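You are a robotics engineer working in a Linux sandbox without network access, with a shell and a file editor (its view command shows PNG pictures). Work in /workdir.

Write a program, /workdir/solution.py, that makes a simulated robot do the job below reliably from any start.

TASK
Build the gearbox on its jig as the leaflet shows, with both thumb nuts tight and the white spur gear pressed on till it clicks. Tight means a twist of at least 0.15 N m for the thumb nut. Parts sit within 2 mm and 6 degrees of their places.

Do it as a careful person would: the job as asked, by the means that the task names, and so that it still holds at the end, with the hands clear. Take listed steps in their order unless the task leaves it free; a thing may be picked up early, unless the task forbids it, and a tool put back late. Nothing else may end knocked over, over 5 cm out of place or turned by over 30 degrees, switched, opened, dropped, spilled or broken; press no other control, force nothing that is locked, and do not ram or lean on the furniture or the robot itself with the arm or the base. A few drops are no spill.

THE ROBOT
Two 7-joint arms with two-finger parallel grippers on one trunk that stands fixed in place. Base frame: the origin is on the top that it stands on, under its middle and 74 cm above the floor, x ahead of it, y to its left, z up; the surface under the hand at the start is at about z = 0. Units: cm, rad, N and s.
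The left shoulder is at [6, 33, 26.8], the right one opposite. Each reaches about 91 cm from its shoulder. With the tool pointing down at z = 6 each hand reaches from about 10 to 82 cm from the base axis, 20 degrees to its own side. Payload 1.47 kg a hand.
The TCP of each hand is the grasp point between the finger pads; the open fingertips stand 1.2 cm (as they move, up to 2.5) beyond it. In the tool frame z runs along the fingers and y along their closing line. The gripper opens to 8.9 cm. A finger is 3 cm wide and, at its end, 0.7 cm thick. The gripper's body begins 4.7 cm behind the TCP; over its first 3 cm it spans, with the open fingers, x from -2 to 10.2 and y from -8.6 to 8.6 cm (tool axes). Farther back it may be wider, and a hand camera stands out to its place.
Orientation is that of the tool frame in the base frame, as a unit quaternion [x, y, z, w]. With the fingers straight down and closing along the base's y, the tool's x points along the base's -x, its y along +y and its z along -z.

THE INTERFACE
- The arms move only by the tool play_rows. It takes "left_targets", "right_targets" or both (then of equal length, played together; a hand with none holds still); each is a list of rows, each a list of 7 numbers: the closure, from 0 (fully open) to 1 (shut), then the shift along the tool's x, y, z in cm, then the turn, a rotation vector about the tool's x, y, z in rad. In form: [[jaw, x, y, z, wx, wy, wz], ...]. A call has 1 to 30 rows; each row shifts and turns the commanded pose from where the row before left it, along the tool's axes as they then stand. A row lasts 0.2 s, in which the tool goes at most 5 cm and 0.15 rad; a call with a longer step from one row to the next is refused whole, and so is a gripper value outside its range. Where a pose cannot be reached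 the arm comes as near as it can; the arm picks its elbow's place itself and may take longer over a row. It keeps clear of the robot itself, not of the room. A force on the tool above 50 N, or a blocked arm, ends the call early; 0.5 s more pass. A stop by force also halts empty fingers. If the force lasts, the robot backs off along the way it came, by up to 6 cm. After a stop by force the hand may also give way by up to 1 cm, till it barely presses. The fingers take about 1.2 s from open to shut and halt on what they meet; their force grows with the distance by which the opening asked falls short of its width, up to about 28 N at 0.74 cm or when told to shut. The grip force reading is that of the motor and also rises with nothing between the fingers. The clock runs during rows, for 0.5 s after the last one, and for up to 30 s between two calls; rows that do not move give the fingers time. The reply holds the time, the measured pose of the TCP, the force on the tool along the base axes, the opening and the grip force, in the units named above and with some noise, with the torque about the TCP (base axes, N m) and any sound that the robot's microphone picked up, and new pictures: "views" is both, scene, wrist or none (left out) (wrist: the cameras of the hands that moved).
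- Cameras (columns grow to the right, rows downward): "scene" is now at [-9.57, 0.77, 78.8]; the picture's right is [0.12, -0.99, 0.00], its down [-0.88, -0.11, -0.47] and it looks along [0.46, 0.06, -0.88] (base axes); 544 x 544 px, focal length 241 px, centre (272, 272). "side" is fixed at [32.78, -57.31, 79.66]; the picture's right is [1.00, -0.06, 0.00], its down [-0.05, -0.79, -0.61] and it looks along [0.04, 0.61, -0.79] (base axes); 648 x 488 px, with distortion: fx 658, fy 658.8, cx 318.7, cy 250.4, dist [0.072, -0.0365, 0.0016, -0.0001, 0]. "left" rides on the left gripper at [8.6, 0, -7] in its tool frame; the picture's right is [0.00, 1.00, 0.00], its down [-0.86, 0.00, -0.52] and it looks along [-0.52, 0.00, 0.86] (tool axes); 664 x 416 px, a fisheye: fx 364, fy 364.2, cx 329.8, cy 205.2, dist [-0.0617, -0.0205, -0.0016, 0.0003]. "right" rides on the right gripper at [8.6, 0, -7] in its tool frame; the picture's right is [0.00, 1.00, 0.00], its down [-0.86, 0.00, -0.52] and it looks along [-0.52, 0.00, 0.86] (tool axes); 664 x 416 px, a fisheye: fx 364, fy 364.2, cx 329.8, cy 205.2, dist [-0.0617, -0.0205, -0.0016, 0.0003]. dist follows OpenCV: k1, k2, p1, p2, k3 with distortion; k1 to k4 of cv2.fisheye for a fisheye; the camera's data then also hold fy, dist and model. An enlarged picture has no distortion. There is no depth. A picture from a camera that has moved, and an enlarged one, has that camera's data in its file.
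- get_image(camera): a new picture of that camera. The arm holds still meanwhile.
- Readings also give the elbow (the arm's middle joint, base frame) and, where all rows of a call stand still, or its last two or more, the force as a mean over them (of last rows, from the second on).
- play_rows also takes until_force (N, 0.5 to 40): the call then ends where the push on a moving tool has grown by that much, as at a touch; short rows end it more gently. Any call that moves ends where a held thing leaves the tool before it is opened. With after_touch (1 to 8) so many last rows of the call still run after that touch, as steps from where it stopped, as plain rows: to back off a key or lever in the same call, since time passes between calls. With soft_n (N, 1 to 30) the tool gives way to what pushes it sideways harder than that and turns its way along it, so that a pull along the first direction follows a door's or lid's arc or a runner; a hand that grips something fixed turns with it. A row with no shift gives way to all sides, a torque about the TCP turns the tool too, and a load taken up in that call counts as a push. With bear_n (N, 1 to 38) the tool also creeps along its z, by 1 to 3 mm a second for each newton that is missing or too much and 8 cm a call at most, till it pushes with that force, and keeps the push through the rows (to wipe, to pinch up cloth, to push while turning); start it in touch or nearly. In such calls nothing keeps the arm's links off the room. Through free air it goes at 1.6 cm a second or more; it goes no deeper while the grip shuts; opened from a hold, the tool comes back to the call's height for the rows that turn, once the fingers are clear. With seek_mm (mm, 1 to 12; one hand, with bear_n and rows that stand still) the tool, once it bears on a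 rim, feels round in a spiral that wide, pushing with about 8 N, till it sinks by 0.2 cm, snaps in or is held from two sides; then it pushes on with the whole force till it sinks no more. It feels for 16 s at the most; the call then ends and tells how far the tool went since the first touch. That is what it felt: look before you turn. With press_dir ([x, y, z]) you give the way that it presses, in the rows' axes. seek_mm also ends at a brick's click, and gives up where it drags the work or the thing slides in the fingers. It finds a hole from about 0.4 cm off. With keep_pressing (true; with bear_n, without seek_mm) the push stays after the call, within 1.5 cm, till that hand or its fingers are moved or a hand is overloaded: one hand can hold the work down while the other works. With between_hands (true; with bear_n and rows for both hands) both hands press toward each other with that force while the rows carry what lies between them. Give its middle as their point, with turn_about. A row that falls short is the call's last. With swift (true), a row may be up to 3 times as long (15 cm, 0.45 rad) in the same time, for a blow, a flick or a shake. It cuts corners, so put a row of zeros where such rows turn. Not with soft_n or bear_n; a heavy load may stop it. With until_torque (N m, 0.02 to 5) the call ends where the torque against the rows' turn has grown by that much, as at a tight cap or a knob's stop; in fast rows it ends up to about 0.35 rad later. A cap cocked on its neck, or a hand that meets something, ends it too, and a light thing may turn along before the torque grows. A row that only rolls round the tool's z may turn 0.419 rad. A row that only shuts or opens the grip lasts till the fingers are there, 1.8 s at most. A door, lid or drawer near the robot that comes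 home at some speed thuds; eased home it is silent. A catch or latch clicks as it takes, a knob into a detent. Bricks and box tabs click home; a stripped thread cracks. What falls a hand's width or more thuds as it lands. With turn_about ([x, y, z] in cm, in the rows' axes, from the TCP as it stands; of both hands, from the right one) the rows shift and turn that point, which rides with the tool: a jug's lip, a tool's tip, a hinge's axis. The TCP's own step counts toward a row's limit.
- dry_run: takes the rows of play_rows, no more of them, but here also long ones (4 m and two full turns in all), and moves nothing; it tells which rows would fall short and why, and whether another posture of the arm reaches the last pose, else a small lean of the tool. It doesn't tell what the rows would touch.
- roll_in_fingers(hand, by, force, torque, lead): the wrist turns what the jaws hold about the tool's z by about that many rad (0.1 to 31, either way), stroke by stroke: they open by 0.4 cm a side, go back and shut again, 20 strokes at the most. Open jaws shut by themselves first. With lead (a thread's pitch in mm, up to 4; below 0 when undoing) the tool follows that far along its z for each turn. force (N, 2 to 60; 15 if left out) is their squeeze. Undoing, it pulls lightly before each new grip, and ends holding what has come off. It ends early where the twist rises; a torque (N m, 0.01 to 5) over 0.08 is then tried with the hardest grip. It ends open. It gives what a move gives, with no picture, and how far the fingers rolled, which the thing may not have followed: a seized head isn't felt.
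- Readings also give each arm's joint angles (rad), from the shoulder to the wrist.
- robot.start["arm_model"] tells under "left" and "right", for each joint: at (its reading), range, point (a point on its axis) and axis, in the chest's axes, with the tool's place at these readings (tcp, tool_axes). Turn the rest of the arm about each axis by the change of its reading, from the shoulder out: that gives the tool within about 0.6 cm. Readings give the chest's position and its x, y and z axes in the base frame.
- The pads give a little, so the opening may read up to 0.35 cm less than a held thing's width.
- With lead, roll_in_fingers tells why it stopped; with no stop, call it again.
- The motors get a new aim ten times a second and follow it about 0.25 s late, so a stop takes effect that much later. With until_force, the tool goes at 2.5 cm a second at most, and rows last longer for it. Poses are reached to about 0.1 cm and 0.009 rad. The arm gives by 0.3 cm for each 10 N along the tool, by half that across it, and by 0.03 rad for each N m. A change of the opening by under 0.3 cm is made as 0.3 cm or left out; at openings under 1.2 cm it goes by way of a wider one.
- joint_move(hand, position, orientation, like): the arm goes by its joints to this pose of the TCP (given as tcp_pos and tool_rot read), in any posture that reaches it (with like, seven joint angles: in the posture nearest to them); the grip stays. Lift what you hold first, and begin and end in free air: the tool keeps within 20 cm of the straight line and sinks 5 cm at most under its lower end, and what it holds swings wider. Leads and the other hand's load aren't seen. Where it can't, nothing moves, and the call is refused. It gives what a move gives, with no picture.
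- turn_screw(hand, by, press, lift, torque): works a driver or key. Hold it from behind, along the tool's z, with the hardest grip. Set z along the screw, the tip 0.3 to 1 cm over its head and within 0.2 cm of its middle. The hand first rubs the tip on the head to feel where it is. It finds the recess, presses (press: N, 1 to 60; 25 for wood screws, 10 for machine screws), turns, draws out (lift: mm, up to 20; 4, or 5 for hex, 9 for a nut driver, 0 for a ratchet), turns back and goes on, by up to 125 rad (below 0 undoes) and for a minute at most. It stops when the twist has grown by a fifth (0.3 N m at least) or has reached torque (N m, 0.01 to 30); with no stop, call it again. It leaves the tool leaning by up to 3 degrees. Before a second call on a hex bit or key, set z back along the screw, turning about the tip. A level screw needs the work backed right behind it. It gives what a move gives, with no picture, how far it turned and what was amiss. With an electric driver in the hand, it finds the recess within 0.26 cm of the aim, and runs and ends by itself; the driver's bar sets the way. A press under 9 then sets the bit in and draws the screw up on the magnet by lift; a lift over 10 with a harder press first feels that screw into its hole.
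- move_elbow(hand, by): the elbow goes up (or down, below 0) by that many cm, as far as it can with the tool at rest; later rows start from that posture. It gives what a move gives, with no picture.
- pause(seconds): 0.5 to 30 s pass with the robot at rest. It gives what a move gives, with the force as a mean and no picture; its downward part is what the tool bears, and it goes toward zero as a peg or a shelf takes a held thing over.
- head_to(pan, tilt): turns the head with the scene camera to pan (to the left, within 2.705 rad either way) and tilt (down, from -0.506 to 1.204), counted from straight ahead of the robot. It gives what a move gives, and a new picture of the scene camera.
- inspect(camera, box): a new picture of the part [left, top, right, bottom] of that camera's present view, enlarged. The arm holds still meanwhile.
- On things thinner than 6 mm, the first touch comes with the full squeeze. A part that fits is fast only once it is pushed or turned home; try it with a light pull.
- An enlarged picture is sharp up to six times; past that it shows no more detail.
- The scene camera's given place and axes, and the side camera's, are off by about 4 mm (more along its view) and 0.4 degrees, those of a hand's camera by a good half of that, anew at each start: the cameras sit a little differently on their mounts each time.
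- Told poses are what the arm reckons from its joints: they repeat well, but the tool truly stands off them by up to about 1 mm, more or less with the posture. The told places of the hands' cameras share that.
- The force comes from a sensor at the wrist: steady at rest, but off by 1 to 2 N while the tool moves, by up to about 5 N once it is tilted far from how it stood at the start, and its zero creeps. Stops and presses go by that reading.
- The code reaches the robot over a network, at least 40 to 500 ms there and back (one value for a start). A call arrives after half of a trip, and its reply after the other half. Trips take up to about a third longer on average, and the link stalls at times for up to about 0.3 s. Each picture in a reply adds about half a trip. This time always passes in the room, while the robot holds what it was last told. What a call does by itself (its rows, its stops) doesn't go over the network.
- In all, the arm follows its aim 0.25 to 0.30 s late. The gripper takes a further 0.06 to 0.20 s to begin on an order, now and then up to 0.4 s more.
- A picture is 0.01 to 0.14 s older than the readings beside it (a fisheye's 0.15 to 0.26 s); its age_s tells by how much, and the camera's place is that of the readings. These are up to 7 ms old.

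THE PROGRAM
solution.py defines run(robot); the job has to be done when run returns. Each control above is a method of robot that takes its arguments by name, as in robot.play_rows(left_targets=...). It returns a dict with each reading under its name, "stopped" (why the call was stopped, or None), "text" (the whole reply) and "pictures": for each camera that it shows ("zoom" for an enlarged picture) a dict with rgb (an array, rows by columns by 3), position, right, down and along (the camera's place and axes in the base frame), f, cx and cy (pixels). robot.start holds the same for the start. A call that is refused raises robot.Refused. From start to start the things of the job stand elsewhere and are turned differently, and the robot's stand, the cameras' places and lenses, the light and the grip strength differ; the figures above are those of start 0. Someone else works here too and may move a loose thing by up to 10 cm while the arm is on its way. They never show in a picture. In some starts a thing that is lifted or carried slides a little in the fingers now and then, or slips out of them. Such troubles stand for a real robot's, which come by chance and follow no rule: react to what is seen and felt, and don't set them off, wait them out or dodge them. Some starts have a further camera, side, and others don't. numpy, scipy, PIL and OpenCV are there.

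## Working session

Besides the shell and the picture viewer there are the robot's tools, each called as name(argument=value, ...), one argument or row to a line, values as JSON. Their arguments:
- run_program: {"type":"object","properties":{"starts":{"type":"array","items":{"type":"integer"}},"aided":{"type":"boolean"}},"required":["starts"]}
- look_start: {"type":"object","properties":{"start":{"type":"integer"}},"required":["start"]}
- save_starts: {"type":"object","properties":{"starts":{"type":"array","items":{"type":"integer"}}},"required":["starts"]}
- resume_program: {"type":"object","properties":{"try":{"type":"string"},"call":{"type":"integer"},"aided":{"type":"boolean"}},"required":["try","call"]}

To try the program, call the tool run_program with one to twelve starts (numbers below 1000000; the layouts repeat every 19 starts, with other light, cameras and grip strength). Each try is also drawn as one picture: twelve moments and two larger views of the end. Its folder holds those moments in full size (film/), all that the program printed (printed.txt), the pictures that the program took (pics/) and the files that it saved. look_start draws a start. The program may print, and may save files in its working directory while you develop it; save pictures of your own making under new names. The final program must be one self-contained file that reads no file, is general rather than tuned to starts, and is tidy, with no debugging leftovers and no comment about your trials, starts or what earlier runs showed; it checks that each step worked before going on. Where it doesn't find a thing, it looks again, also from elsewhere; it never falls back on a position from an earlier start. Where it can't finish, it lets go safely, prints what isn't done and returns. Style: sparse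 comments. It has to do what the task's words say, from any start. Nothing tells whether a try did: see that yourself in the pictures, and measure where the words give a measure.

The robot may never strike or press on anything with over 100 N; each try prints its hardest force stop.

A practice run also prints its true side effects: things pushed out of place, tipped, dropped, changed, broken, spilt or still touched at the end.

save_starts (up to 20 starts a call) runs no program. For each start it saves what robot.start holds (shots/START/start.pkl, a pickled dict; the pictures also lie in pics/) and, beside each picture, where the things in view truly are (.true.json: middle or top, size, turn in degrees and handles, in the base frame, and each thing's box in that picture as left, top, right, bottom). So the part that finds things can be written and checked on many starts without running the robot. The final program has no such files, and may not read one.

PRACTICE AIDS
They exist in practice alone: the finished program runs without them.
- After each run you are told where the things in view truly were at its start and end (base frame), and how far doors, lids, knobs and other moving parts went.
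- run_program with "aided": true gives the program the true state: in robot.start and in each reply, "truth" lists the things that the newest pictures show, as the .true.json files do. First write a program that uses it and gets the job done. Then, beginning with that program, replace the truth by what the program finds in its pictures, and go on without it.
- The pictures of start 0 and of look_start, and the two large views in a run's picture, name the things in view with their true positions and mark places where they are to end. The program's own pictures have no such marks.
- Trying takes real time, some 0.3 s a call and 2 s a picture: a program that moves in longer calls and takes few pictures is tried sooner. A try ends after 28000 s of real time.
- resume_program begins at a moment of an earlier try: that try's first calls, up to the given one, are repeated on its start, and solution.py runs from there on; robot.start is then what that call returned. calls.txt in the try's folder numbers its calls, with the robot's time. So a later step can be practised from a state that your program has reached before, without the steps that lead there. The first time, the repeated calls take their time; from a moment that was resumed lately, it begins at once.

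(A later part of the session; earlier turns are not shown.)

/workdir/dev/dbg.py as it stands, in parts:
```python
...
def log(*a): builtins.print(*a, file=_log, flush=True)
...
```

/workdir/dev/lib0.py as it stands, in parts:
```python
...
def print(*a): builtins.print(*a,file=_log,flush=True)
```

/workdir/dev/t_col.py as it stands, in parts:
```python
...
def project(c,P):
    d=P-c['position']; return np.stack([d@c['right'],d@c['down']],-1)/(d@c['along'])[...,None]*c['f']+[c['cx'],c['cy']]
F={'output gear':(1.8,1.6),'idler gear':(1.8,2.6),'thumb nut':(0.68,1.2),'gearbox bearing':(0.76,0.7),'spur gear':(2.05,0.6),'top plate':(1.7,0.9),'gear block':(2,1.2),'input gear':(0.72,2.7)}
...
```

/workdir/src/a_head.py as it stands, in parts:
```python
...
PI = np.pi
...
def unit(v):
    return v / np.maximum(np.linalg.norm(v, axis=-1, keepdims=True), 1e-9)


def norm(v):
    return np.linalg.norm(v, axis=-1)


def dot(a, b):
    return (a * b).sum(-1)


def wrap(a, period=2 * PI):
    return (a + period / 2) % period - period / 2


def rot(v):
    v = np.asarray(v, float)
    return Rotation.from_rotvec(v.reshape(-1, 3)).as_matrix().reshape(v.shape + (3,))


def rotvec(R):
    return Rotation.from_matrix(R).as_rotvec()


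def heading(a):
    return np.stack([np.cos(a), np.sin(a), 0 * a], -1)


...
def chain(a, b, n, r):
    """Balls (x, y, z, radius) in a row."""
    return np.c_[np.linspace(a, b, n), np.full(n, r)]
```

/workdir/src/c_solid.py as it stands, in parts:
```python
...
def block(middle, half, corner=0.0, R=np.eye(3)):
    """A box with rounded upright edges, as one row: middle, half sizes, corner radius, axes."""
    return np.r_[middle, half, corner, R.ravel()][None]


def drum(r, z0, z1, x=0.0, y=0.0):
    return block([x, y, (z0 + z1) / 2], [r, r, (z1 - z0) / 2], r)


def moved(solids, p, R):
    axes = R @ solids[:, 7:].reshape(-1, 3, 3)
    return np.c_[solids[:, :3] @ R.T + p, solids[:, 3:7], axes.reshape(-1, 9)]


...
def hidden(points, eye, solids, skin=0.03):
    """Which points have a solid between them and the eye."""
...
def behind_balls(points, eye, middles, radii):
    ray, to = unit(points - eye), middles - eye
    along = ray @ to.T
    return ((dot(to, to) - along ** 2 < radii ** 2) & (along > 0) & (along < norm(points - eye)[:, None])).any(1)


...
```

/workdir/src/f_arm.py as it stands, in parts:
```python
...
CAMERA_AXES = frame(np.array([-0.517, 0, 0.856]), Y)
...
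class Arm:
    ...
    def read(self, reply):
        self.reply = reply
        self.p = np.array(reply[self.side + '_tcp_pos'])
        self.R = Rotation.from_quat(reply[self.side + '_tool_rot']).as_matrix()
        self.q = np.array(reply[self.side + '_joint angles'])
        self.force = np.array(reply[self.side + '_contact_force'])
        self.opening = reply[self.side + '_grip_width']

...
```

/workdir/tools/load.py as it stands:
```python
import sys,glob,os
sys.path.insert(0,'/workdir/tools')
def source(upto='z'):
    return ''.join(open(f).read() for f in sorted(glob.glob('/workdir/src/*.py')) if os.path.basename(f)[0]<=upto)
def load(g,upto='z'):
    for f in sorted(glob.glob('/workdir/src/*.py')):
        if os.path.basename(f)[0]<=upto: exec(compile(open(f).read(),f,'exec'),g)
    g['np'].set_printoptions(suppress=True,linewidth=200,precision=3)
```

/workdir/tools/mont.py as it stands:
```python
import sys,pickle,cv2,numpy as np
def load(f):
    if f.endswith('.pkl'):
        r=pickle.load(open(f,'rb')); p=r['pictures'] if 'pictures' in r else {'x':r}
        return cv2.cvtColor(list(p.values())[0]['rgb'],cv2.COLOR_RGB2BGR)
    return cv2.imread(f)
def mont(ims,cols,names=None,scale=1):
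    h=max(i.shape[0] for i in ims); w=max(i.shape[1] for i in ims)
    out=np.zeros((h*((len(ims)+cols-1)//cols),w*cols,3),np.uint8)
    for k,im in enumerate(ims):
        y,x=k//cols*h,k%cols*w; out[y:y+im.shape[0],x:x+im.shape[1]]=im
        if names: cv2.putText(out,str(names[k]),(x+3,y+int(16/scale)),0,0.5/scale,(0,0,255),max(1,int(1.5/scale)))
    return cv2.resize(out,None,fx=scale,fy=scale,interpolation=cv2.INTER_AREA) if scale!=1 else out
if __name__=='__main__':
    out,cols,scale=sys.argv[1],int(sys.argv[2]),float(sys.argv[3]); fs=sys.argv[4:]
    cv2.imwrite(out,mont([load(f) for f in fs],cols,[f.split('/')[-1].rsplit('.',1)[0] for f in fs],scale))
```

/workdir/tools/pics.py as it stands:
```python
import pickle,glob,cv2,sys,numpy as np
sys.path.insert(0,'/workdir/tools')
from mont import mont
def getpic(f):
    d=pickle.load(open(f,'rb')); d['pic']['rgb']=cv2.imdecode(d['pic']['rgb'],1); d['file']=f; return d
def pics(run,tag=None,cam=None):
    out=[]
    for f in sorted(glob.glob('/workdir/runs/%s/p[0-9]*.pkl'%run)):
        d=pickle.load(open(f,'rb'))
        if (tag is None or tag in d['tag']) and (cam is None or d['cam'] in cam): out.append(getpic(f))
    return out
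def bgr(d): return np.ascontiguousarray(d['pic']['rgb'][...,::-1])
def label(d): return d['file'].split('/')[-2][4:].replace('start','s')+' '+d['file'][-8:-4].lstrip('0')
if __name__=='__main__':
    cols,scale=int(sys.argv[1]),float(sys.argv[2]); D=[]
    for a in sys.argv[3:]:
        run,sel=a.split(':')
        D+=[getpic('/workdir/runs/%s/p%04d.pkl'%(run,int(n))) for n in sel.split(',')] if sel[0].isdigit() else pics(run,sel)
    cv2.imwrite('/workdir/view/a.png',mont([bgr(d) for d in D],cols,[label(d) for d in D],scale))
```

```bash
cd /workdir && cat > src/d_parts.py <<'EOF'


# ---------------------------------------------------------------- what the things look like

YELLOW, GREEN, BLUE, RED, GREY, WHITE, DARK = range(7)


def ring(r, z, x=0.0, y=0.0, weight=1.0, pitch=0.2):
    """Edges are rows of place, direction and weight."""
    a = np.linspace(0, 2 * PI, max(12, int(2 * PI * r / pitch)), endpoint=False)
    return np.c_[r * heading(a) + [x, y, z], heading(a + PI / 2), np.full(len(a), weight)]


def edge(a, b, weight=1.0, pitch=0.3):
    a, b = np.array(a, float), np.array(b, float)
    n = int(norm(b - a) / pitch) + 1
    return np.c_[a + (np.arange(n)[:, None] + 0.5) / n * (b - a), np.tile(np.r_[unit(b - a), weight], (n, 1))]


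def rectangle(x, y, z, corner=0.0, weight=1.0, pitch=0.5):
    a, b = x - corner, y - corner
    sides = [edge([s * x, -b, z], [s * x, b, z], weight, pitch) for s in (-1, 1)]
    sides += [edge([-a, s * y, z], [a, s * y, z], weight, pitch / 2) for s in (-1, 1)]
    if corner > 0.5:
        arcs = ring(corner, z, weight=weight, pitch=pitch / 2)[1:]
        arcs[:, :2] += np.sign(arcs[:, :2]) * [a, b]
        sides.append(arcs)
    return np.vstack(sides)


def around(edges, n):
    turns = rot(np.arange(n)[:, None] * 2 * PI / n * Z)
    return np.vstack([np.c_[edges[:, :3] @ R.T, edges[:, 3:6] @ R.T, edges[:, 6]] for R in turns])


def teeth(n, root, tip, wide, narrow, z0, z1, pitch=0.25):
    tooth = [edge([tip, 0, z0 + 0.1], [tip, 0, z1 - 0.1], 0.5, 0.5)]
    for z in (z0, z1):
        tooth += [edge([root, s * wide, z], [tip, s * narrow, z], 1, pitch) for s in (-1, 1)]
        tooth.append(np.r_[root * heading(PI / n) + z * Z, heading(PI / n + PI / 2), 1][None])
    return around(np.vstack(tooth), n)


def dots(colour, r, z, weight=1.0, n=10):
    """Paint is rows of place, colour and weight."""
    return np.c_[r * heading(np.arange(n) * 2 * PI / n) + z * Z, np.tile([colour, weight], (n, 1))]


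def patch(colour, xs, ys, z, weight=1.0):
    return np.array([[x, y, z, colour, weight] for x in xs for y in ys])


def shaft_edges(top):
    rims = [ring(0.25, z) for z in (0, top)] + [ring(0.39, z) for z in (0.14, top - 0.14)]
    return np.vstack(rims + [ring(0.6, 2.88), ring(0.6, 0.62, weight=0.5)])


def leanings(*tilts):
    """Attitudes of a round thing: for each tilt (in degrees), evenly spread directions."""
    return [rot(np.radians(t) * heading(a)) for t in tilts
            for a in np.linspace(0, 2 * PI, max(1, int(20 * np.sin(np.radians(t)))), endpoint=False)]


def turnings(span, step):
    return [rot(a * Z) for a in np.radians(np.arange(-span, span, step))]


class Kind:
    """A sort of thing in its own axes: z along its axis, the origin under its foot."""

    def __init__(self, name, solids, edges, paint, attitudes, pattern=None, period=0.0, smooth=(), grain=0.14):
        self.name, self.solids, self.attitudes, self.grain = name, np.vstack(solids), attitudes, grain
        self.edges, self.paint = np.vstack(edges), np.vstack(paint)
        self.pattern, self.period = np.zeros((0, 7)) if pattern is None else np.vstack(pattern), period
        self.smooth = self.solids[list(smooth)]
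        self.height = (self.solids[:, 2] + self.solids[:, 5]).max()
        self.middle = self.height / 2 * Z
        self.size = norm(self.edges[:, :3] - self.middle).max() if pattern is None else \
            norm(np.r_[self.edges, self.pattern][:, :3] - self.middle).max()
        self.round = not self.solids[:, :2].any() and np.allclose(self.solids[:, 3], self.solids[:, 6])

    def sides(self, eye):
        """The outlines of the smooth cylinders as seen from a point."""
        lines = [np.zeros((0, 7))]
        for x, y, z, r, _, half in self.smooth[:, :6]:
            to = eye[:2] - [x, y]
            for s in (-1, 1) if norm(to) > 3 * r else ():
                at = r * heading(np.arctan2(to[1], to[0]) + s * np.arccos(r / norm(to))) + [x, y, z]
                lines.append(edge(at - (half - 0.1) * Z, at + (half - 0.1) * Z, 0.8, 0.2))
        return np.vstack(lines)

    def depth(self, R):
        """How far the thing reaches below its middle."""
        up, s = R[2], self.solids
        flat = (s[:, 3:5] - s[:, 6:7]) @ np.abs(up[:2]) + s[:, 6] * norm(up[:2])
        return (flat + s[:, 5] * abs(up[2]) - (s[:, :3] - self.middle) @ up).max()


def shafted_gear(name, colour, z0, z1, pinion=()):
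    return Kind(name, [drum(0.39, 0, 4.2), drum(0.6, 0.6, 2.9), drum(2.76, z0, z1), *pinion], [shaft_edges(4.2)],
                [dots(colour, r, z) for r in (1.4, 2.2) for z in (z0, z1)] + [dots(colour, 2.76, (z0 + z1) / 2)],
                leanings(0, 19, 37, 55, 125, 143, 161, 180), [teeth(35, 2.44, 2.76, 0.125, 0.045, z0, z1, 0.4)],
                2 * PI / 35, (0, 1), 0.17)


POCKETS, POSTS = (-3.6, 0.0, 3.6), (-7.6, 7.6)
JIG = Kind('jig', [block([0, 0, 0.4], [3.8, 10.8, 0.4], 0.3), block([0, 0, 1.85], [2.2, 8.8, 1.05], 0.8)]
           + [drum(r, 2.9, top, 0, y) for y in POSTS for r, top in ((0.58, 5.4), (0.3, 7.5))],
           [rectangle(2.2, 8.8, 2.87, 0.8), rectangle(3.8, 10.8, 0.75, 0.3, 0.4)] + [ring(1.21, 2.9, 0, y) for y in POCKETS]
           + [ring(0.2, 7.5, 0, y) for y in POSTS] + [ring(0.32, 0.99, x, y) for x in (-2.92, 2.92) for y in (-9.92, 9.92)],
           [patch(YELLOW, (-1.7, 1.7), np.linspace(-8, 8, 9), 2.9), patch(DARK, (-2, 0, 2), (-10, 10), 0.8, 2),
            patch(BLUE, [-3.2], (-1.4, 1.4), 0.8), patch(GREEN, [-3.2], (-5, -2.2), 0.8)],
           turnings(180, 4), smooth=(3, 5), grain=0.3)
PLATE = Kind('top plate', [block([0, 0, 0.45], [2.2, 8.8, 0.45], 0.8)],
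             [rectangle(2.2, 8.8, z, 0.8) for z in (0.03, 0.87)] + [ring(1.21, 0.9, 0, y) for y in POCKETS]
             + [ring(0.75, 0, 0, y) for y in POCKETS] + [ring(0.35, z, 0, y) for y in POSTS for z in (0, 0.9)],
             [patch(YELLOW, (-1.7, 1.7), np.linspace(-8, 8, 9), z) for z in (0, 0.9)],
             turnings(90, 4) + [R @ rot(PI * Y) for R in turnings(90, 4)], grain=0.25)
BEARING = Kind('bearing', [drum(1.1, 0, 0.7)],
               [ring(r, z) for r in (0.6, 0.92) for z in (0, 0.7)] + [ring(1.1, z, weight=0.7) for z in (0.05, 0.65)],
               [dots(RED, 0.76, z) for z in (0, 0.7)], leanings(0, 25, 50, 90), smooth=[0], grain=0.1)
NUT = Kind('thumb nut', [drum(0.98, 0, 1.2)],
           [ring(r, z) for r in (0.43, 0.945) for z in (0, 1.2)] + [ring(0.34, z, weight=0.7) for z in (0.02, 1.18)],
           [dots(YELLOW, 0.7, z) for z in (0, 1.2)], leanings(0, 25, 50, 90), smooth=[0], grain=0.11)
OUTPUT = shafted_gear('output gear', GREEN, 0.8, 1.6)
IDLER = shafted_gear('idler gear', BLUE, 1.75, 2.6, [drum(1.19, 0.7, 1.75)])
INPUT = Kind('input gear', [drum(0.39, 0, 5.2), drum(0.6, 0.6, 2.9), drum(1.19, 1.7, 2.7)], [shaft_edges(5.2)],
             [dots(GREY, 0.72, z, 0.4) for z in (1.7, 2.7)], leanings(0, 19, 37, 55, 72, 90, 108, 125, 143, 161, 180),
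             [teeth(13, 0.83, 1.19, 0.13, 0.04, 1.7, 2.7, 0.2)], 2 * PI / 13, (0, 1), 0.12)
SPUR = Kind('spur gear', [drum(0.85, 0, 1.6), drum(2.44, 0, 0.6)], [ring(0.76, 1.6), ring(0.85, 1.5, weight=0.7)],
            [dots(GREY, r, z) for r in (0.95, 2.08) for z in (0, 0.6)], leanings(0, 19, 37, 143, 161, 180),
            [teeth(48, 2.22, 2.44, 0.08, 0.03, 0, 0.6), *(around(ring(0.4, z, 1.5), 6) for z in (0, 0.6))], PI / 3, [0], 0.15)


class Thing:
    def __init__(self, kind, p, R=np.eye(3), score=0.0):
        self.kind, self.p, self.R, self.score = kind, np.array(p, float), R, score

    @property
    def middle(self):
        return self.p + self.R @ self.kind.middle

    @property
    def axis(self):
        return self.R[:, 2]

    def solids(self):
        return moved(self.kind.solids, self.p, self.R)

    def shifted(self, shift, turn=np.zeros(3), spin=0.0):
        R = rot(turn) @ self.R @ rot(spin * Z)
        return Thing(self.kind, self.middle + shift - R @ self.kind.middle, R, self.score)

    def carried(self, p, R):
        return Thing(self.kind, p + R @ self.p, R @ self.R, self.score)

    def relative(self, p, R):
        return Thing(self.kind, (self.p - p) @ R, R.T @ self.R, self.score)

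    def features(self, view, cover=None):
        """The edges that a camera sees, which of them spin with the thing, and its paint; in its own axes."""
        kind, eye = self.kind, (view.eye - self.p) @ self.R
        edges = np.vstack([kind.pattern, kind.edges, kind.sides(eye)])
        points = np.r_[edges[:, :3], kind.paint[:, :3]]
        seen = ~hidden(points, eye, kind.solids)
        if cover is not None:
            seen &= view.sees(points @ self.R.T + self.p, cover)
        spins = np.arange(len(edges)) < len(kind.pattern)
        return edges[seen[:len(edges)]], spins[seen[:len(edges)]], kind.paint[seen[len(edges):]]

    def balls(self):
        """Balls that fill the thing, to keep it clear of others."""
        balls = []
        for x, y, z, hx, hy, hz, r in self.kind.solids[:, :7]:
            if hy <= hz:
                balls.append(chain([x, y, z - hz + hx], [x, y, z + hz - hx], int(hz / hx) + 1, hx))
            elif hx == hy:
                balls.append(np.c_[ring(hx - hz, z, pitch=2 * hz)[:, :3], np.full(len(ring(hx - hz, z, pitch=2 * hz)), hz)])
            else:
                balls += [chain([s * (hx - hz), hz - hy, z], [s * (hx - hz), hy - hz, z], 13, hz) for s in (-1, 1)]
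        balls = np.vstack(balls)
        return np.c_[balls[:, :3] @ self.R.T + self.p, balls[:, 3]]
EOF
cat > src/e_vision.py <<'EOF'


# ---------------------------------------------------------------- seeing

NOTHING = np.zeros((0, 16))


def ramp(v, low, high):
    return np.clip((v - low) / (high - low), 0, 1)


def smoothed(image, sigma):
    return cv2.GaussianBlur(image, (0, 0), sigma)


def sample(image, uv):
    flat = uv.reshape(-1, uv.shape[-2], 2).astype(np.float32)
    return cv2.remap(image, flat, None, cv2.INTER_LINEAR).reshape(uv.shape[:-1] + image.shape[2:])


def doubled(t):
    """The normal to an image direction, at twice its angle, so that its sign does not matter."""
    t = unit(t)
    return np.stack([t[..., 1] ** 2 - t[..., 0] ** 2, -2 * t[..., 0] * t[..., 1]], -1)


class View:
    """A pinhole picture with its camera. A hand's camera is placed by that hand's calibration."""

    def __init__(self, picture, arm=None):
        self.rgb, self.f, self.arm = picture['rgb'], picture['f'], arm
        self.centre = np.array([picture['cx'], picture['cy']]) - 0.5
        self.size = np.array(self.rgb.shape[1::-1])
        self.eye = np.array(picture['position'], float)
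        self.axes = Rotation.from_matrix(np.array([picture['right'], picture['down'], picture['along']]).T).as_matrix()
        self.blockers = np.zeros((0, 3)), np.zeros(0)
        self.cache = {}
        if arm is not None:
            self.tool = arm.p.copy(), self.axes @ CAMERA_AXES.T
            self.place()

    def place(self):
        self.eye, self.axes = self.arm.camera(*self.tool)

    def project(self, points):
        v = (points - self.eye) @ self.axes
        return self.f * v[..., :2] / np.maximum(v[..., 2:], 0.1) + self.centre

    def ground(self, uv, z):
        ray = np.c_[(uv - self.centre) / self.f, np.ones(len(uv))] @ self.axes.T
        return self.eye + ray * (z - self.eye[2]) / np.minimum(ray[:, 2:], -1e-3)

    def scale(self, point):
        return self.f / max((point - self.eye) @ self.axes[:, 2], 1)

    def sees(self, points, cover=NOTHING):
        uv = self.project(points)
        return (((uv > 2) & (uv < self.size - 3)).all(1) & ~hidden(points, self.eye, cover)
                & ~behind_balls(points, self.eye, *self.blockers))

    def colours(self):
        if 'colours' not in self.cache:
            rgb = smoothed(self.rgb.astype(np.float32), 1.0)
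            logs = np.log(rgb + 6)
            u, v, light = logs[..., 0] - logs[..., 1], logs[..., 1] - logs[..., 2], rgb.max(2) / np.median(rgb.max(2))
            grey = ramp(np.hypot(u, v - 0.03), 0.24, 0.14)
            self.cache['colours'] = [
                ramp(v, 0.38, 0.58) * ramp(u, -0.05, 0.08) * ramp(u, 0.6, 0.45), ramp(v, 0.24, 0.36) * ramp(u, -0.2, -0.33),
                ramp(v, -0.2, -0.33) * ramp(u, -0.15, -0.3), ramp(u, 0.38, 0.58) * ramp(v, 0.55, 0.35),
                grey, grey * ramp(light, 0.95, 1.25), grey * ramp(light, 1.1, 0.8)]
        return self.cache['colours']

    def slopes(self, sigma):
        """Edge strength by direction, and the same evened out so that faint edges count like bold ones."""
        sigma = 1.5 ** max(0, round(np.log(sigma / 0.8) / np.log(1.5))) * 0.8
        if sigma not in self.cache:
            image = smoothed(np.sqrt(self.rgb.astype(np.float32) + 4), sigma)
            gx, gy = (cv2.Sobel(image, cv2.CV_32F, *d) for d in ((1, 0), (0, 1)))
            xx, yy, xy = dot(gx, gx), dot(gy, gy), dot(gx, gy)
            raw = np.dstack([xx - yy, 2 * xy]) / np.float32(max(np.percentile(xx + yy, 40), 0.02 / sigma ** 2))
            strength = norm(raw)
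            peak = smoothed(cv2.dilate(strength, np.ones((int(3 * sigma) | 1,) * 2, np.uint8)), sigma / 2)
            self.cache[sigma] = raw, raw / (peak + 8)[..., None]
        return self.cache[sigma]

    def pooled(self, grain, point):
        """Edge directions and colours, spread over `grain` cm at the depth of a point."""
        scale = self.scale(point)
        fine, pool = max(0.8, 0.022 * scale, 0.2 * grain * scale), 1.3 ** round(np.log(grain * scale) / np.log(1.3))
        if ('pool', pool) not in self.cache:
            shrink = max(1, int(pool / 1.5))
            small = [cv2.resize(m[:len(m) // shrink * shrink, :m.shape[1] // shrink * shrink], None, fx=1 / shrink,
                                fy=1 / shrink, interpolation=cv2.INTER_AREA) for m in [self.slopes(fine)[1]] + self.colours()]
            gain = np.float32(np.hypot(pool, fine) / fine)
            field = smoothed(small[0], pool / shrink) * gain
            field /= np.maximum(1, norm(field) / 0.9)[..., None]
            self.cache['pool', pool] = shrink, field, [smoothed(2 * m - 1, 0.5 * pool / shrink) for m in small[1:]]
        return self.cache['pool', pool]


def weights(edges, paint):
    """Shares of edges and paint in a score. A thing that shows little cannot score in full."""
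    return edges[:, 6] / (edges[:, 6].sum() + 15), 0.3 * paint[:, 4] / (np.abs(paint[:, 4]).sum() + 3)


def scores(thing, views, grain, shifts, turns, spins, cover=NOTHING):
    """How well the thing matches the pictures after each of some small moves."""
    total, kind = 0, thing.kind
    R = rot(turns) @ thing.R
    for view in views:
        edges, spinning, paint = thing.features(view, cover)
        shrink, field, colours = view.pooled(grain, thing.middle)
        we, wp = weights(edges, paint)

        def pixels(points, R):
            return (view.project((points - kind.middle) @ R.swapaxes(1, 2) + (thing.middle + shifts)[:, None]) + 0.5) / shrink - 0.5

        for some, turn in ((spinning, R @ rot(spins[:, None] * Z)), (~spinning, R)):
            if some.any():
                uv = pixels(edges[some, :3], turn)
                along = doubled(pixels(edges[some, :3] + 0.02 * edges[some, 3:6], turn) - uv)
                total = total + dot(sample(field, uv), along) @ we[some]
        for c in np.unique(paint[:, 3]):
            some = paint[:, 3] == c
            total = total + sample(colours[int(c)], pixels(paint[some, :3], R)) @ wp[some]
    return total / len(views) + np.zeros(len(shifts))


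def climb(thing, views, spread, grains, cover=NOTHING, axes=np.eye(3), tries=160):
    """Moves the thing to where it matches best, by trying ever smaller random moves."""
    random, kind = np.random.default_rng(0), thing.kind
    shape = np.diag(np.r_[spread, 0.5 * kind.period] ** 2 + 1e-12)
    for n, grain in enumerate(grains):
        moves = random.multivariate_normal(np.zeros(7), shape, tries)
        moves[0] = 0
        if n < len(grains) // 2:
            moves[1::3, 6] = (random.random(len(moves[1::3])) - 0.5) * kind.period
        shifts, turns = moves[:, :3] @ axes.T, moves[:, 3:6] @ axes.T
        if kind.round:
            turns -= np.outer(turns @ thing.axis, thing.axis)
        score = scores(thing, views, grain, shifts, turns, moves[:, 6], cover)
        best = np.argsort(-score)[:tries // 10]
        top = best[0]
        share = np.exp((score[best] - score[top]) / (0.5 * (score[top] - score[best[-1]]) + 1e-6))
        share /= share.sum()
        spin = moves[top, 6] + share @ np.clip(wrap(moves[best, 6] - moves[top, 6], kind.period + 1e-9), -0.1 * kind.period, 0.1 * kind.period)
        thing = thing.shifted(share @ shifts[best], share @ turns[best], spin)
        thing.score = score[top]
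        shape = 0.45 * shape + 0.55 * np.cov(moves[best].T)
    return thing


def guesses(kind, views, point, radius, attitudes, heights=(0.0,), keep=6):
    """Likely poses near a point, by matching the thing in each attitude at every place."""
    grain = max(kind.grain, 1.2 / views[0].scale(point))
    steps = np.arange(-radius, radius + 1e-6, grain)
    depths = np.array([kind.depth(R) for R in attitudes])
    levels = np.arange(depths.min() + heights[0], depths.max() + heights[-1] + 2 * grain, 1.5 * grain)
    grid = np.stack(np.meshgrid(levels, point[0] + steps, point[1] + steps, indexing='ij'), -1)[..., [1, 2, 0]]
    middle = np.r_[point[:2], depths[0] + np.mean(heights)]
    crops = []
    for view in views:
        shrink, field, colours = view.pooled(grain, middle)
        step, at = 0.8 * grain * view.scale(middle), view.project(middle)
        offsets = np.round((view.project(grid) - at) / step).astype(int)
        half = int(1.5 * kind.size / (0.8 * grain)) + 1
        span = min(np.abs(offsets).max(), 200)
        line = np.arange(-half - span, half + span + 1) * step
        uv = (at + np.stack(np.meshgrid(line, line), -1) + 0.5) / shrink - 0.5
        used = [int(c) for c in np.unique(kind.paint[:, 3])]
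        layers = [*cv2.split(sample(field, uv)), *(sample(colours[c], uv) for c in used)]
        index = np.clip(offsets + span, 0, 2 * span) @ [1, 2 * span + 1]
        crops.append((view, step, at, half, used, layers, index))
    found = []
    for R, depth in zip(attitudes, depths):
        some = np.nonzero((levels > depth + heights[0] - 0.76 * grain) & (levels < depth + heights[-1] + 0.76 * grain))[0]
        centre = np.r_[point[:2], levels[some].mean()]
        thing, total = Thing(kind, centre - R @ kind.middle, R), 0
        for view, step, at, half, used, layers, index in crops:
            edges, _, paint = thing.features(view)
            we, wp = weights(edges, paint)
            points = np.r_[edges[:, :3], paint[:, :3], edges[:, :3] + 0.02 * edges[:, 3:6]] @ R.T + thing.p
            uv, n = (view.project(points) - view.project(centre)) / step, len(edges)
            cells = np.clip(np.round(uv).astype(int) + half, 0, 2 * half) @ [1, 2 * half + 1]
            along = doubled(uv[-n:] - uv[:n]) * we[:, None]
            parts = [(cells[:n], along[:, 0]), (cells[:n], along[:, 1])] + [(cells[n:-n], wp * (paint[:, 3] == c)) for c in used]
            match = sum(cv2.matchTemplate(layer, np.bincount(*part, (2 * half + 1) ** 2).reshape(2 * half + 1, -1).astype(np.float32),
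                                          cv2.TM_CCORR) for layer, part in zip(layers, parts))
            total = total + match.ravel()[index[some]] / len(views)
        for _ in range(2):
            best = np.unravel_index(total.argmax(), total.shape)
            place = grid[some[best[0]], best[1], best[2]]
            found.append(Thing(kind, place - R @ kind.middle, R, total[best]))
            total[:, norm(grid[0, ..., :2] - place[:2]) < 1.2] = -1
    found.sort(key=lambda t: -t.score)
    kept = []
    for thing in found:
        if len(kept) < keep and all(norm(thing.middle - k.middle) > 1.0 or thing.axis @ k.axis < 0.88 for k in kept):
            kept.append(thing)
    return kept


def settle(thing, views, spread, cover=NOTHING, axes=np.eye(3), reaches=(0.12, 0.08, 0.05, 0.04), calibrate=None):
    """Fits the thing's edges to those in the pictures. Its score becomes the share of them that are there."""
    spread = np.r_[spread, thing.kind.period, [0.3] * 3 + [0.006] * 3 if calibrate else [0] * 6] + 1e-7
    gone = np.r_[np.zeros(7), calibrate.mount if calibrate else np.zeros(6)]
    for reach in reaches:
        rows, misses, trust, shares = [], [], [], []
        for view in views:
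            edges, spinning, _ = thing.features(view, cover)
            if len(edges) < 5:
                shares.append(0)
                continue
            points, along = edges[:, :3] @ thing.R.T + thing.p, edges[:, 3:6] @ thing.R.T
            uv, scale = view.project(points), view.scale(thing.middle)
            t = unit(view.project(points + 0.01 * along) - uv)
            n, far = t[:, ::-1] * [1, -1], max(reach * scale, 1.6)
            raw, even = view.slopes(max(far / 5, 0.012 * scale))
            d = np.linspace(-1.2 * far, 1.2 * far, 25)
            where = uv[:, None] + d[:, None] * n[:, None]
            profile = np.sqrt(np.maximum(dot(sample(raw, where), doubled(t)[:, None]), 0))
            peaks = (profile[:, 1:-1] >= profile[:, 2:]) & (profile[:, 1:-1] > profile[:, :-2])
            i, j = np.arange(len(uv)), (peaks * np.sqrt(profile[:, 1:-1]) * np.exp(-(d[1:-1] / far) ** 2)).argmax(1) + 1
            a, b, c = profile[i, j - 1], profile[i, j], profile[i, j + 1]
            miss = (d[j] + (d[1] - d[0]) * np.clip(0.5 * (a - c) / np.minimum(a - 2 * b + c, -1e-6), -1, 1)) / far
            clear = ramp(dot(sample(even, where)[i, j], doubled(t)), 0.1, 0.5) * peaks.any(1) * edges[:, 6]
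            v = (points - view.eye) @ view.axes
            g = np.c_[n, -dot(n, v[:, :2]) / v[:, 2]] @ view.axes.T * view.f / v[:, 2:] / far
            turn = np.cross(points - thing.middle, g)
            spin = turn @ thing.axis
            if thing.kind.round:
                turn = turn - np.outer(spin, thing.axis)
            camera = -np.c_[g @ view.tool[1], np.cross(points - view.eye, g) @ view.tool[1]] if calibrate else np.zeros((len(g), 6))
            rows.append(np.c_[g @ axes, turn @ axes, spin * spinning, camera])
            misses.append(miss)
            trust.append(clear)
            shares.append(clear @ np.exp(-(miss / 0.7) ** 2) / (edges[:, 6].sum() + 5))
        if not rows:
            thing.score, thing.shares = 0, shares
            return thing
        J, miss, trust = np.vstack(rows), np.concatenate(misses), np.concatenate(trust)
        step = np.zeros(13)
        for _ in range(5):
            w = 2 * trust / (1 + ((miss - J @ step) / 0.45) ** 2) ** 2
            step = np.linalg.solve(J.T @ (J * w[:, None]) + np.diag(spread ** -2), J.T @ (w * miss) - gone / spread ** 2)
        gone += step
        turn = axes @ step[3:6]
        thing = thing.shifted(axes @ step[:3], turn - thing.kind.round * (turn @ thing.axis) * thing.axis, step[6])
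        thing.score, thing.shares = np.mean(shares), shares
        if calibrate:
            calibrate.mount = calibrate.mount + step[7:]
            for view in views:
                view.place()
    return thing
EOF
cat > tools/off.py <<'EOF'
import sys,os,time; sys.path.insert(0,'/workdir/tools')
from load import load; load(globals(),'f')
from pics import *
JIGS={0:(29.5,6),1:(24.5,31),2:(29.5,36),3:(19.5,1),4:(24.5,1),5:(29.5,-4),8:(29.5,-4),11:(24.5,-9),12:(29.5,-4),13:(29.5,-4),16:(19.5,1)}
class FakeArm:
    camera=Arm.camera
    def __init__(s): s.mount=np.zeros(6)
def mkview(d,arms):
    if d['cam']=='scene': v=View(d['pic'])
    else:
        a=arms.setdefault(d['cam'],FakeArm()); a.p=np.array(d['last'][d['cam']+'_tcp_pos']); v=View(d['pic'],a)
    v.d=d; return v
def draw(v,things,cover=NOTHING,crop=None,size=400,col=(255,0,255)):
    im=np.ascontiguousarray(v.rgb[...,::-1]); k=1; o=np.zeros(2)
    if crop:
        c=v.project(things[0].middle); h=crop*v.scale(things[0].middle); k=size/2/h; o=c-h
        im=cv2.warpAffine(im,np.array([[k,0,-o[0]*k],[0,k,-o[1]*k]]),(size,size),flags=cv2.INTER_CUBIC)
        im=np.clip(im*(200/max(np.percentile(im,97),1)),0,255).astype(np.uint8)
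    for t in things:
        e,_,p=t.features(v,cover); P=e[:,:3]@t.R.T+t.p; T=e[:,3:6]@t.R.T
        for a,b in zip(v.project(P-0.035*T),v.project(P+0.035*T)):
            cv2.line(im,tuple(((a-o)*k*8).astype(int).tolist()),tuple(((b-o)*k*8).astype(int).tolist()),col,1,cv2.LINE_AA,3)
    return im
def runs(pat): return [os.path.basename(r) for r in sorted(glob.glob('/workdir/runs/'+pat))]
def layout(run): return int(run.split('start')[1])%19
EOF
cat > dev/t_jig.py <<'EOF'
exec(open('/workdir/tools/off.py').read())
ims=[]; M={}
for run in runs('01[23]_*'):
    D=pics(run,'jig')
    if not D: continue
    arms={}; V=[mkview(d,arms) for d in D]; t0=time.time()
    J=np.r_[JIGS[layout(run)],0]
    g=guesses(JIG,V[:2],J+[.5,-.6,0],2,turnings(8,4),keep=1)[0]
    t=settle(g,V,[1,1,0,0,0,.1],reaches=(.4,.25,.15,.1,.07,.05,.04,.04),calibrate=V[0].arm)
    print(run,D[0]['cam'],g.p-J,g.score,'->',t.p-J,rotvec(t.R),np.round(t.shares,2),V[0].arm.mount*[1,1,1,100,100,100],'%.1f'%(time.time()-t0))
    M[run]={D[0]['cam']:V[0].arm.mount}
    if len(ims)<4: ims+=[draw(v,[t]) for v in V[:2]]
pickle.dump(M,open('/workdir/dev/mounts.pkl','wb'))
cv2.imwrite('/workdir/view/a.png',mont(ims,2))
EOF
python3 dev/t_jig.py
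```

```text
012_start11 right [ 0.3  0.1 -0. ] 0.6804608 -> [-0.001  0.062 -0.   ] [0.    0.    0.007] [0.54 0.65 0.68 0.53] [ 0.338  0.156 -0.308 -0.016 -0.088 -0.063] 0.8
012_start13 right [ 0.3  0.4 -0. ] 0.7165669 -> [-0.039  0.123 -0.   ] [ 0.    -0.     0.001] [0.68 0.71 0.48 0.29] [ 0.261  0.207 -0.172  0.184 -0.097 -0.211] 0.7
013_start1 right [ 0.  -0.2 -0. ] 0.7778689 -> [-0.015  0.004 -0.   ] [ 0.    -0.    -0.002] [0.47 0.57 0.55 0.5 ] [-0.045 -0.081 -0.215  0.383  0.389  0.008] 0.8
013_start12 right [ 0.  -0.2 -0. ] 0.77061284 -> [ 0.059 -0.02   0.   ] [ 0.     0.    -0.008] [0.6  0.66 0.6  0.56] [-0.086 -0.37   0.441 -0.408 -0.113  0.143] 0.7
013_start16 right [ 0.  -0.2 -0. ] 0.71703565 -> [-0.005 -0.09  -0.   ] [-0.    -0.     0.001] [0.57 0.71 0.66 0.57] [ 0.368  0.025 -0.396  0.024 -0.062 -0.004] 0.7
013_start2 left [ 0.3  0.4 -0. ] 0.69403875 -> [ 0.028  0.114 -0.   ] [ 0.    -0.    -0.003] [0.54 0.54 0.54 0.54] [-0.027  0.054 -0.481 -0.079  0.16  -0.044] 0.7
013_start3 right [ 0.   0.1 -0. ] 0.7418034 -> [-0.026  0.051 -0.   ] [ 0.    -0.    -0.002] [0.61 0.62 0.65 0.63] [ 0.017 -0.066 -0.13  -0.366  0.18  -0.117] 0.7
013_start4 right [-0.3  0.1 -0. ] 0.68370676 -> [-0.004  0.075 -0.   ] [ 0.    -0.    -0.005] [0.64 0.62 0.48 0.57] [ 0.207 -0.006 -0.156 -0.635  0.311  0.015] 0.7
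013_start5 right [ 0.  -0.2 -0. ] 0.75012076 -> [0.018 0.038 0.   ] [ 0.    -0.    -0.004] [0.54 0.6  0.52 0.55] [-0.077 -0.018  0.405  0.084 -0.078  0.066] 0.8
013_start8 right [-0.3  0.1 -0. ] 0.7310656 -> [-0.06  -0.002  0.   ] [ 0.    -0.    -0.002] [0.57 0.62 0.54 0.52] [ 0.064  0.077  0.161 -0.19   0.319 -0.094] 0.7
```

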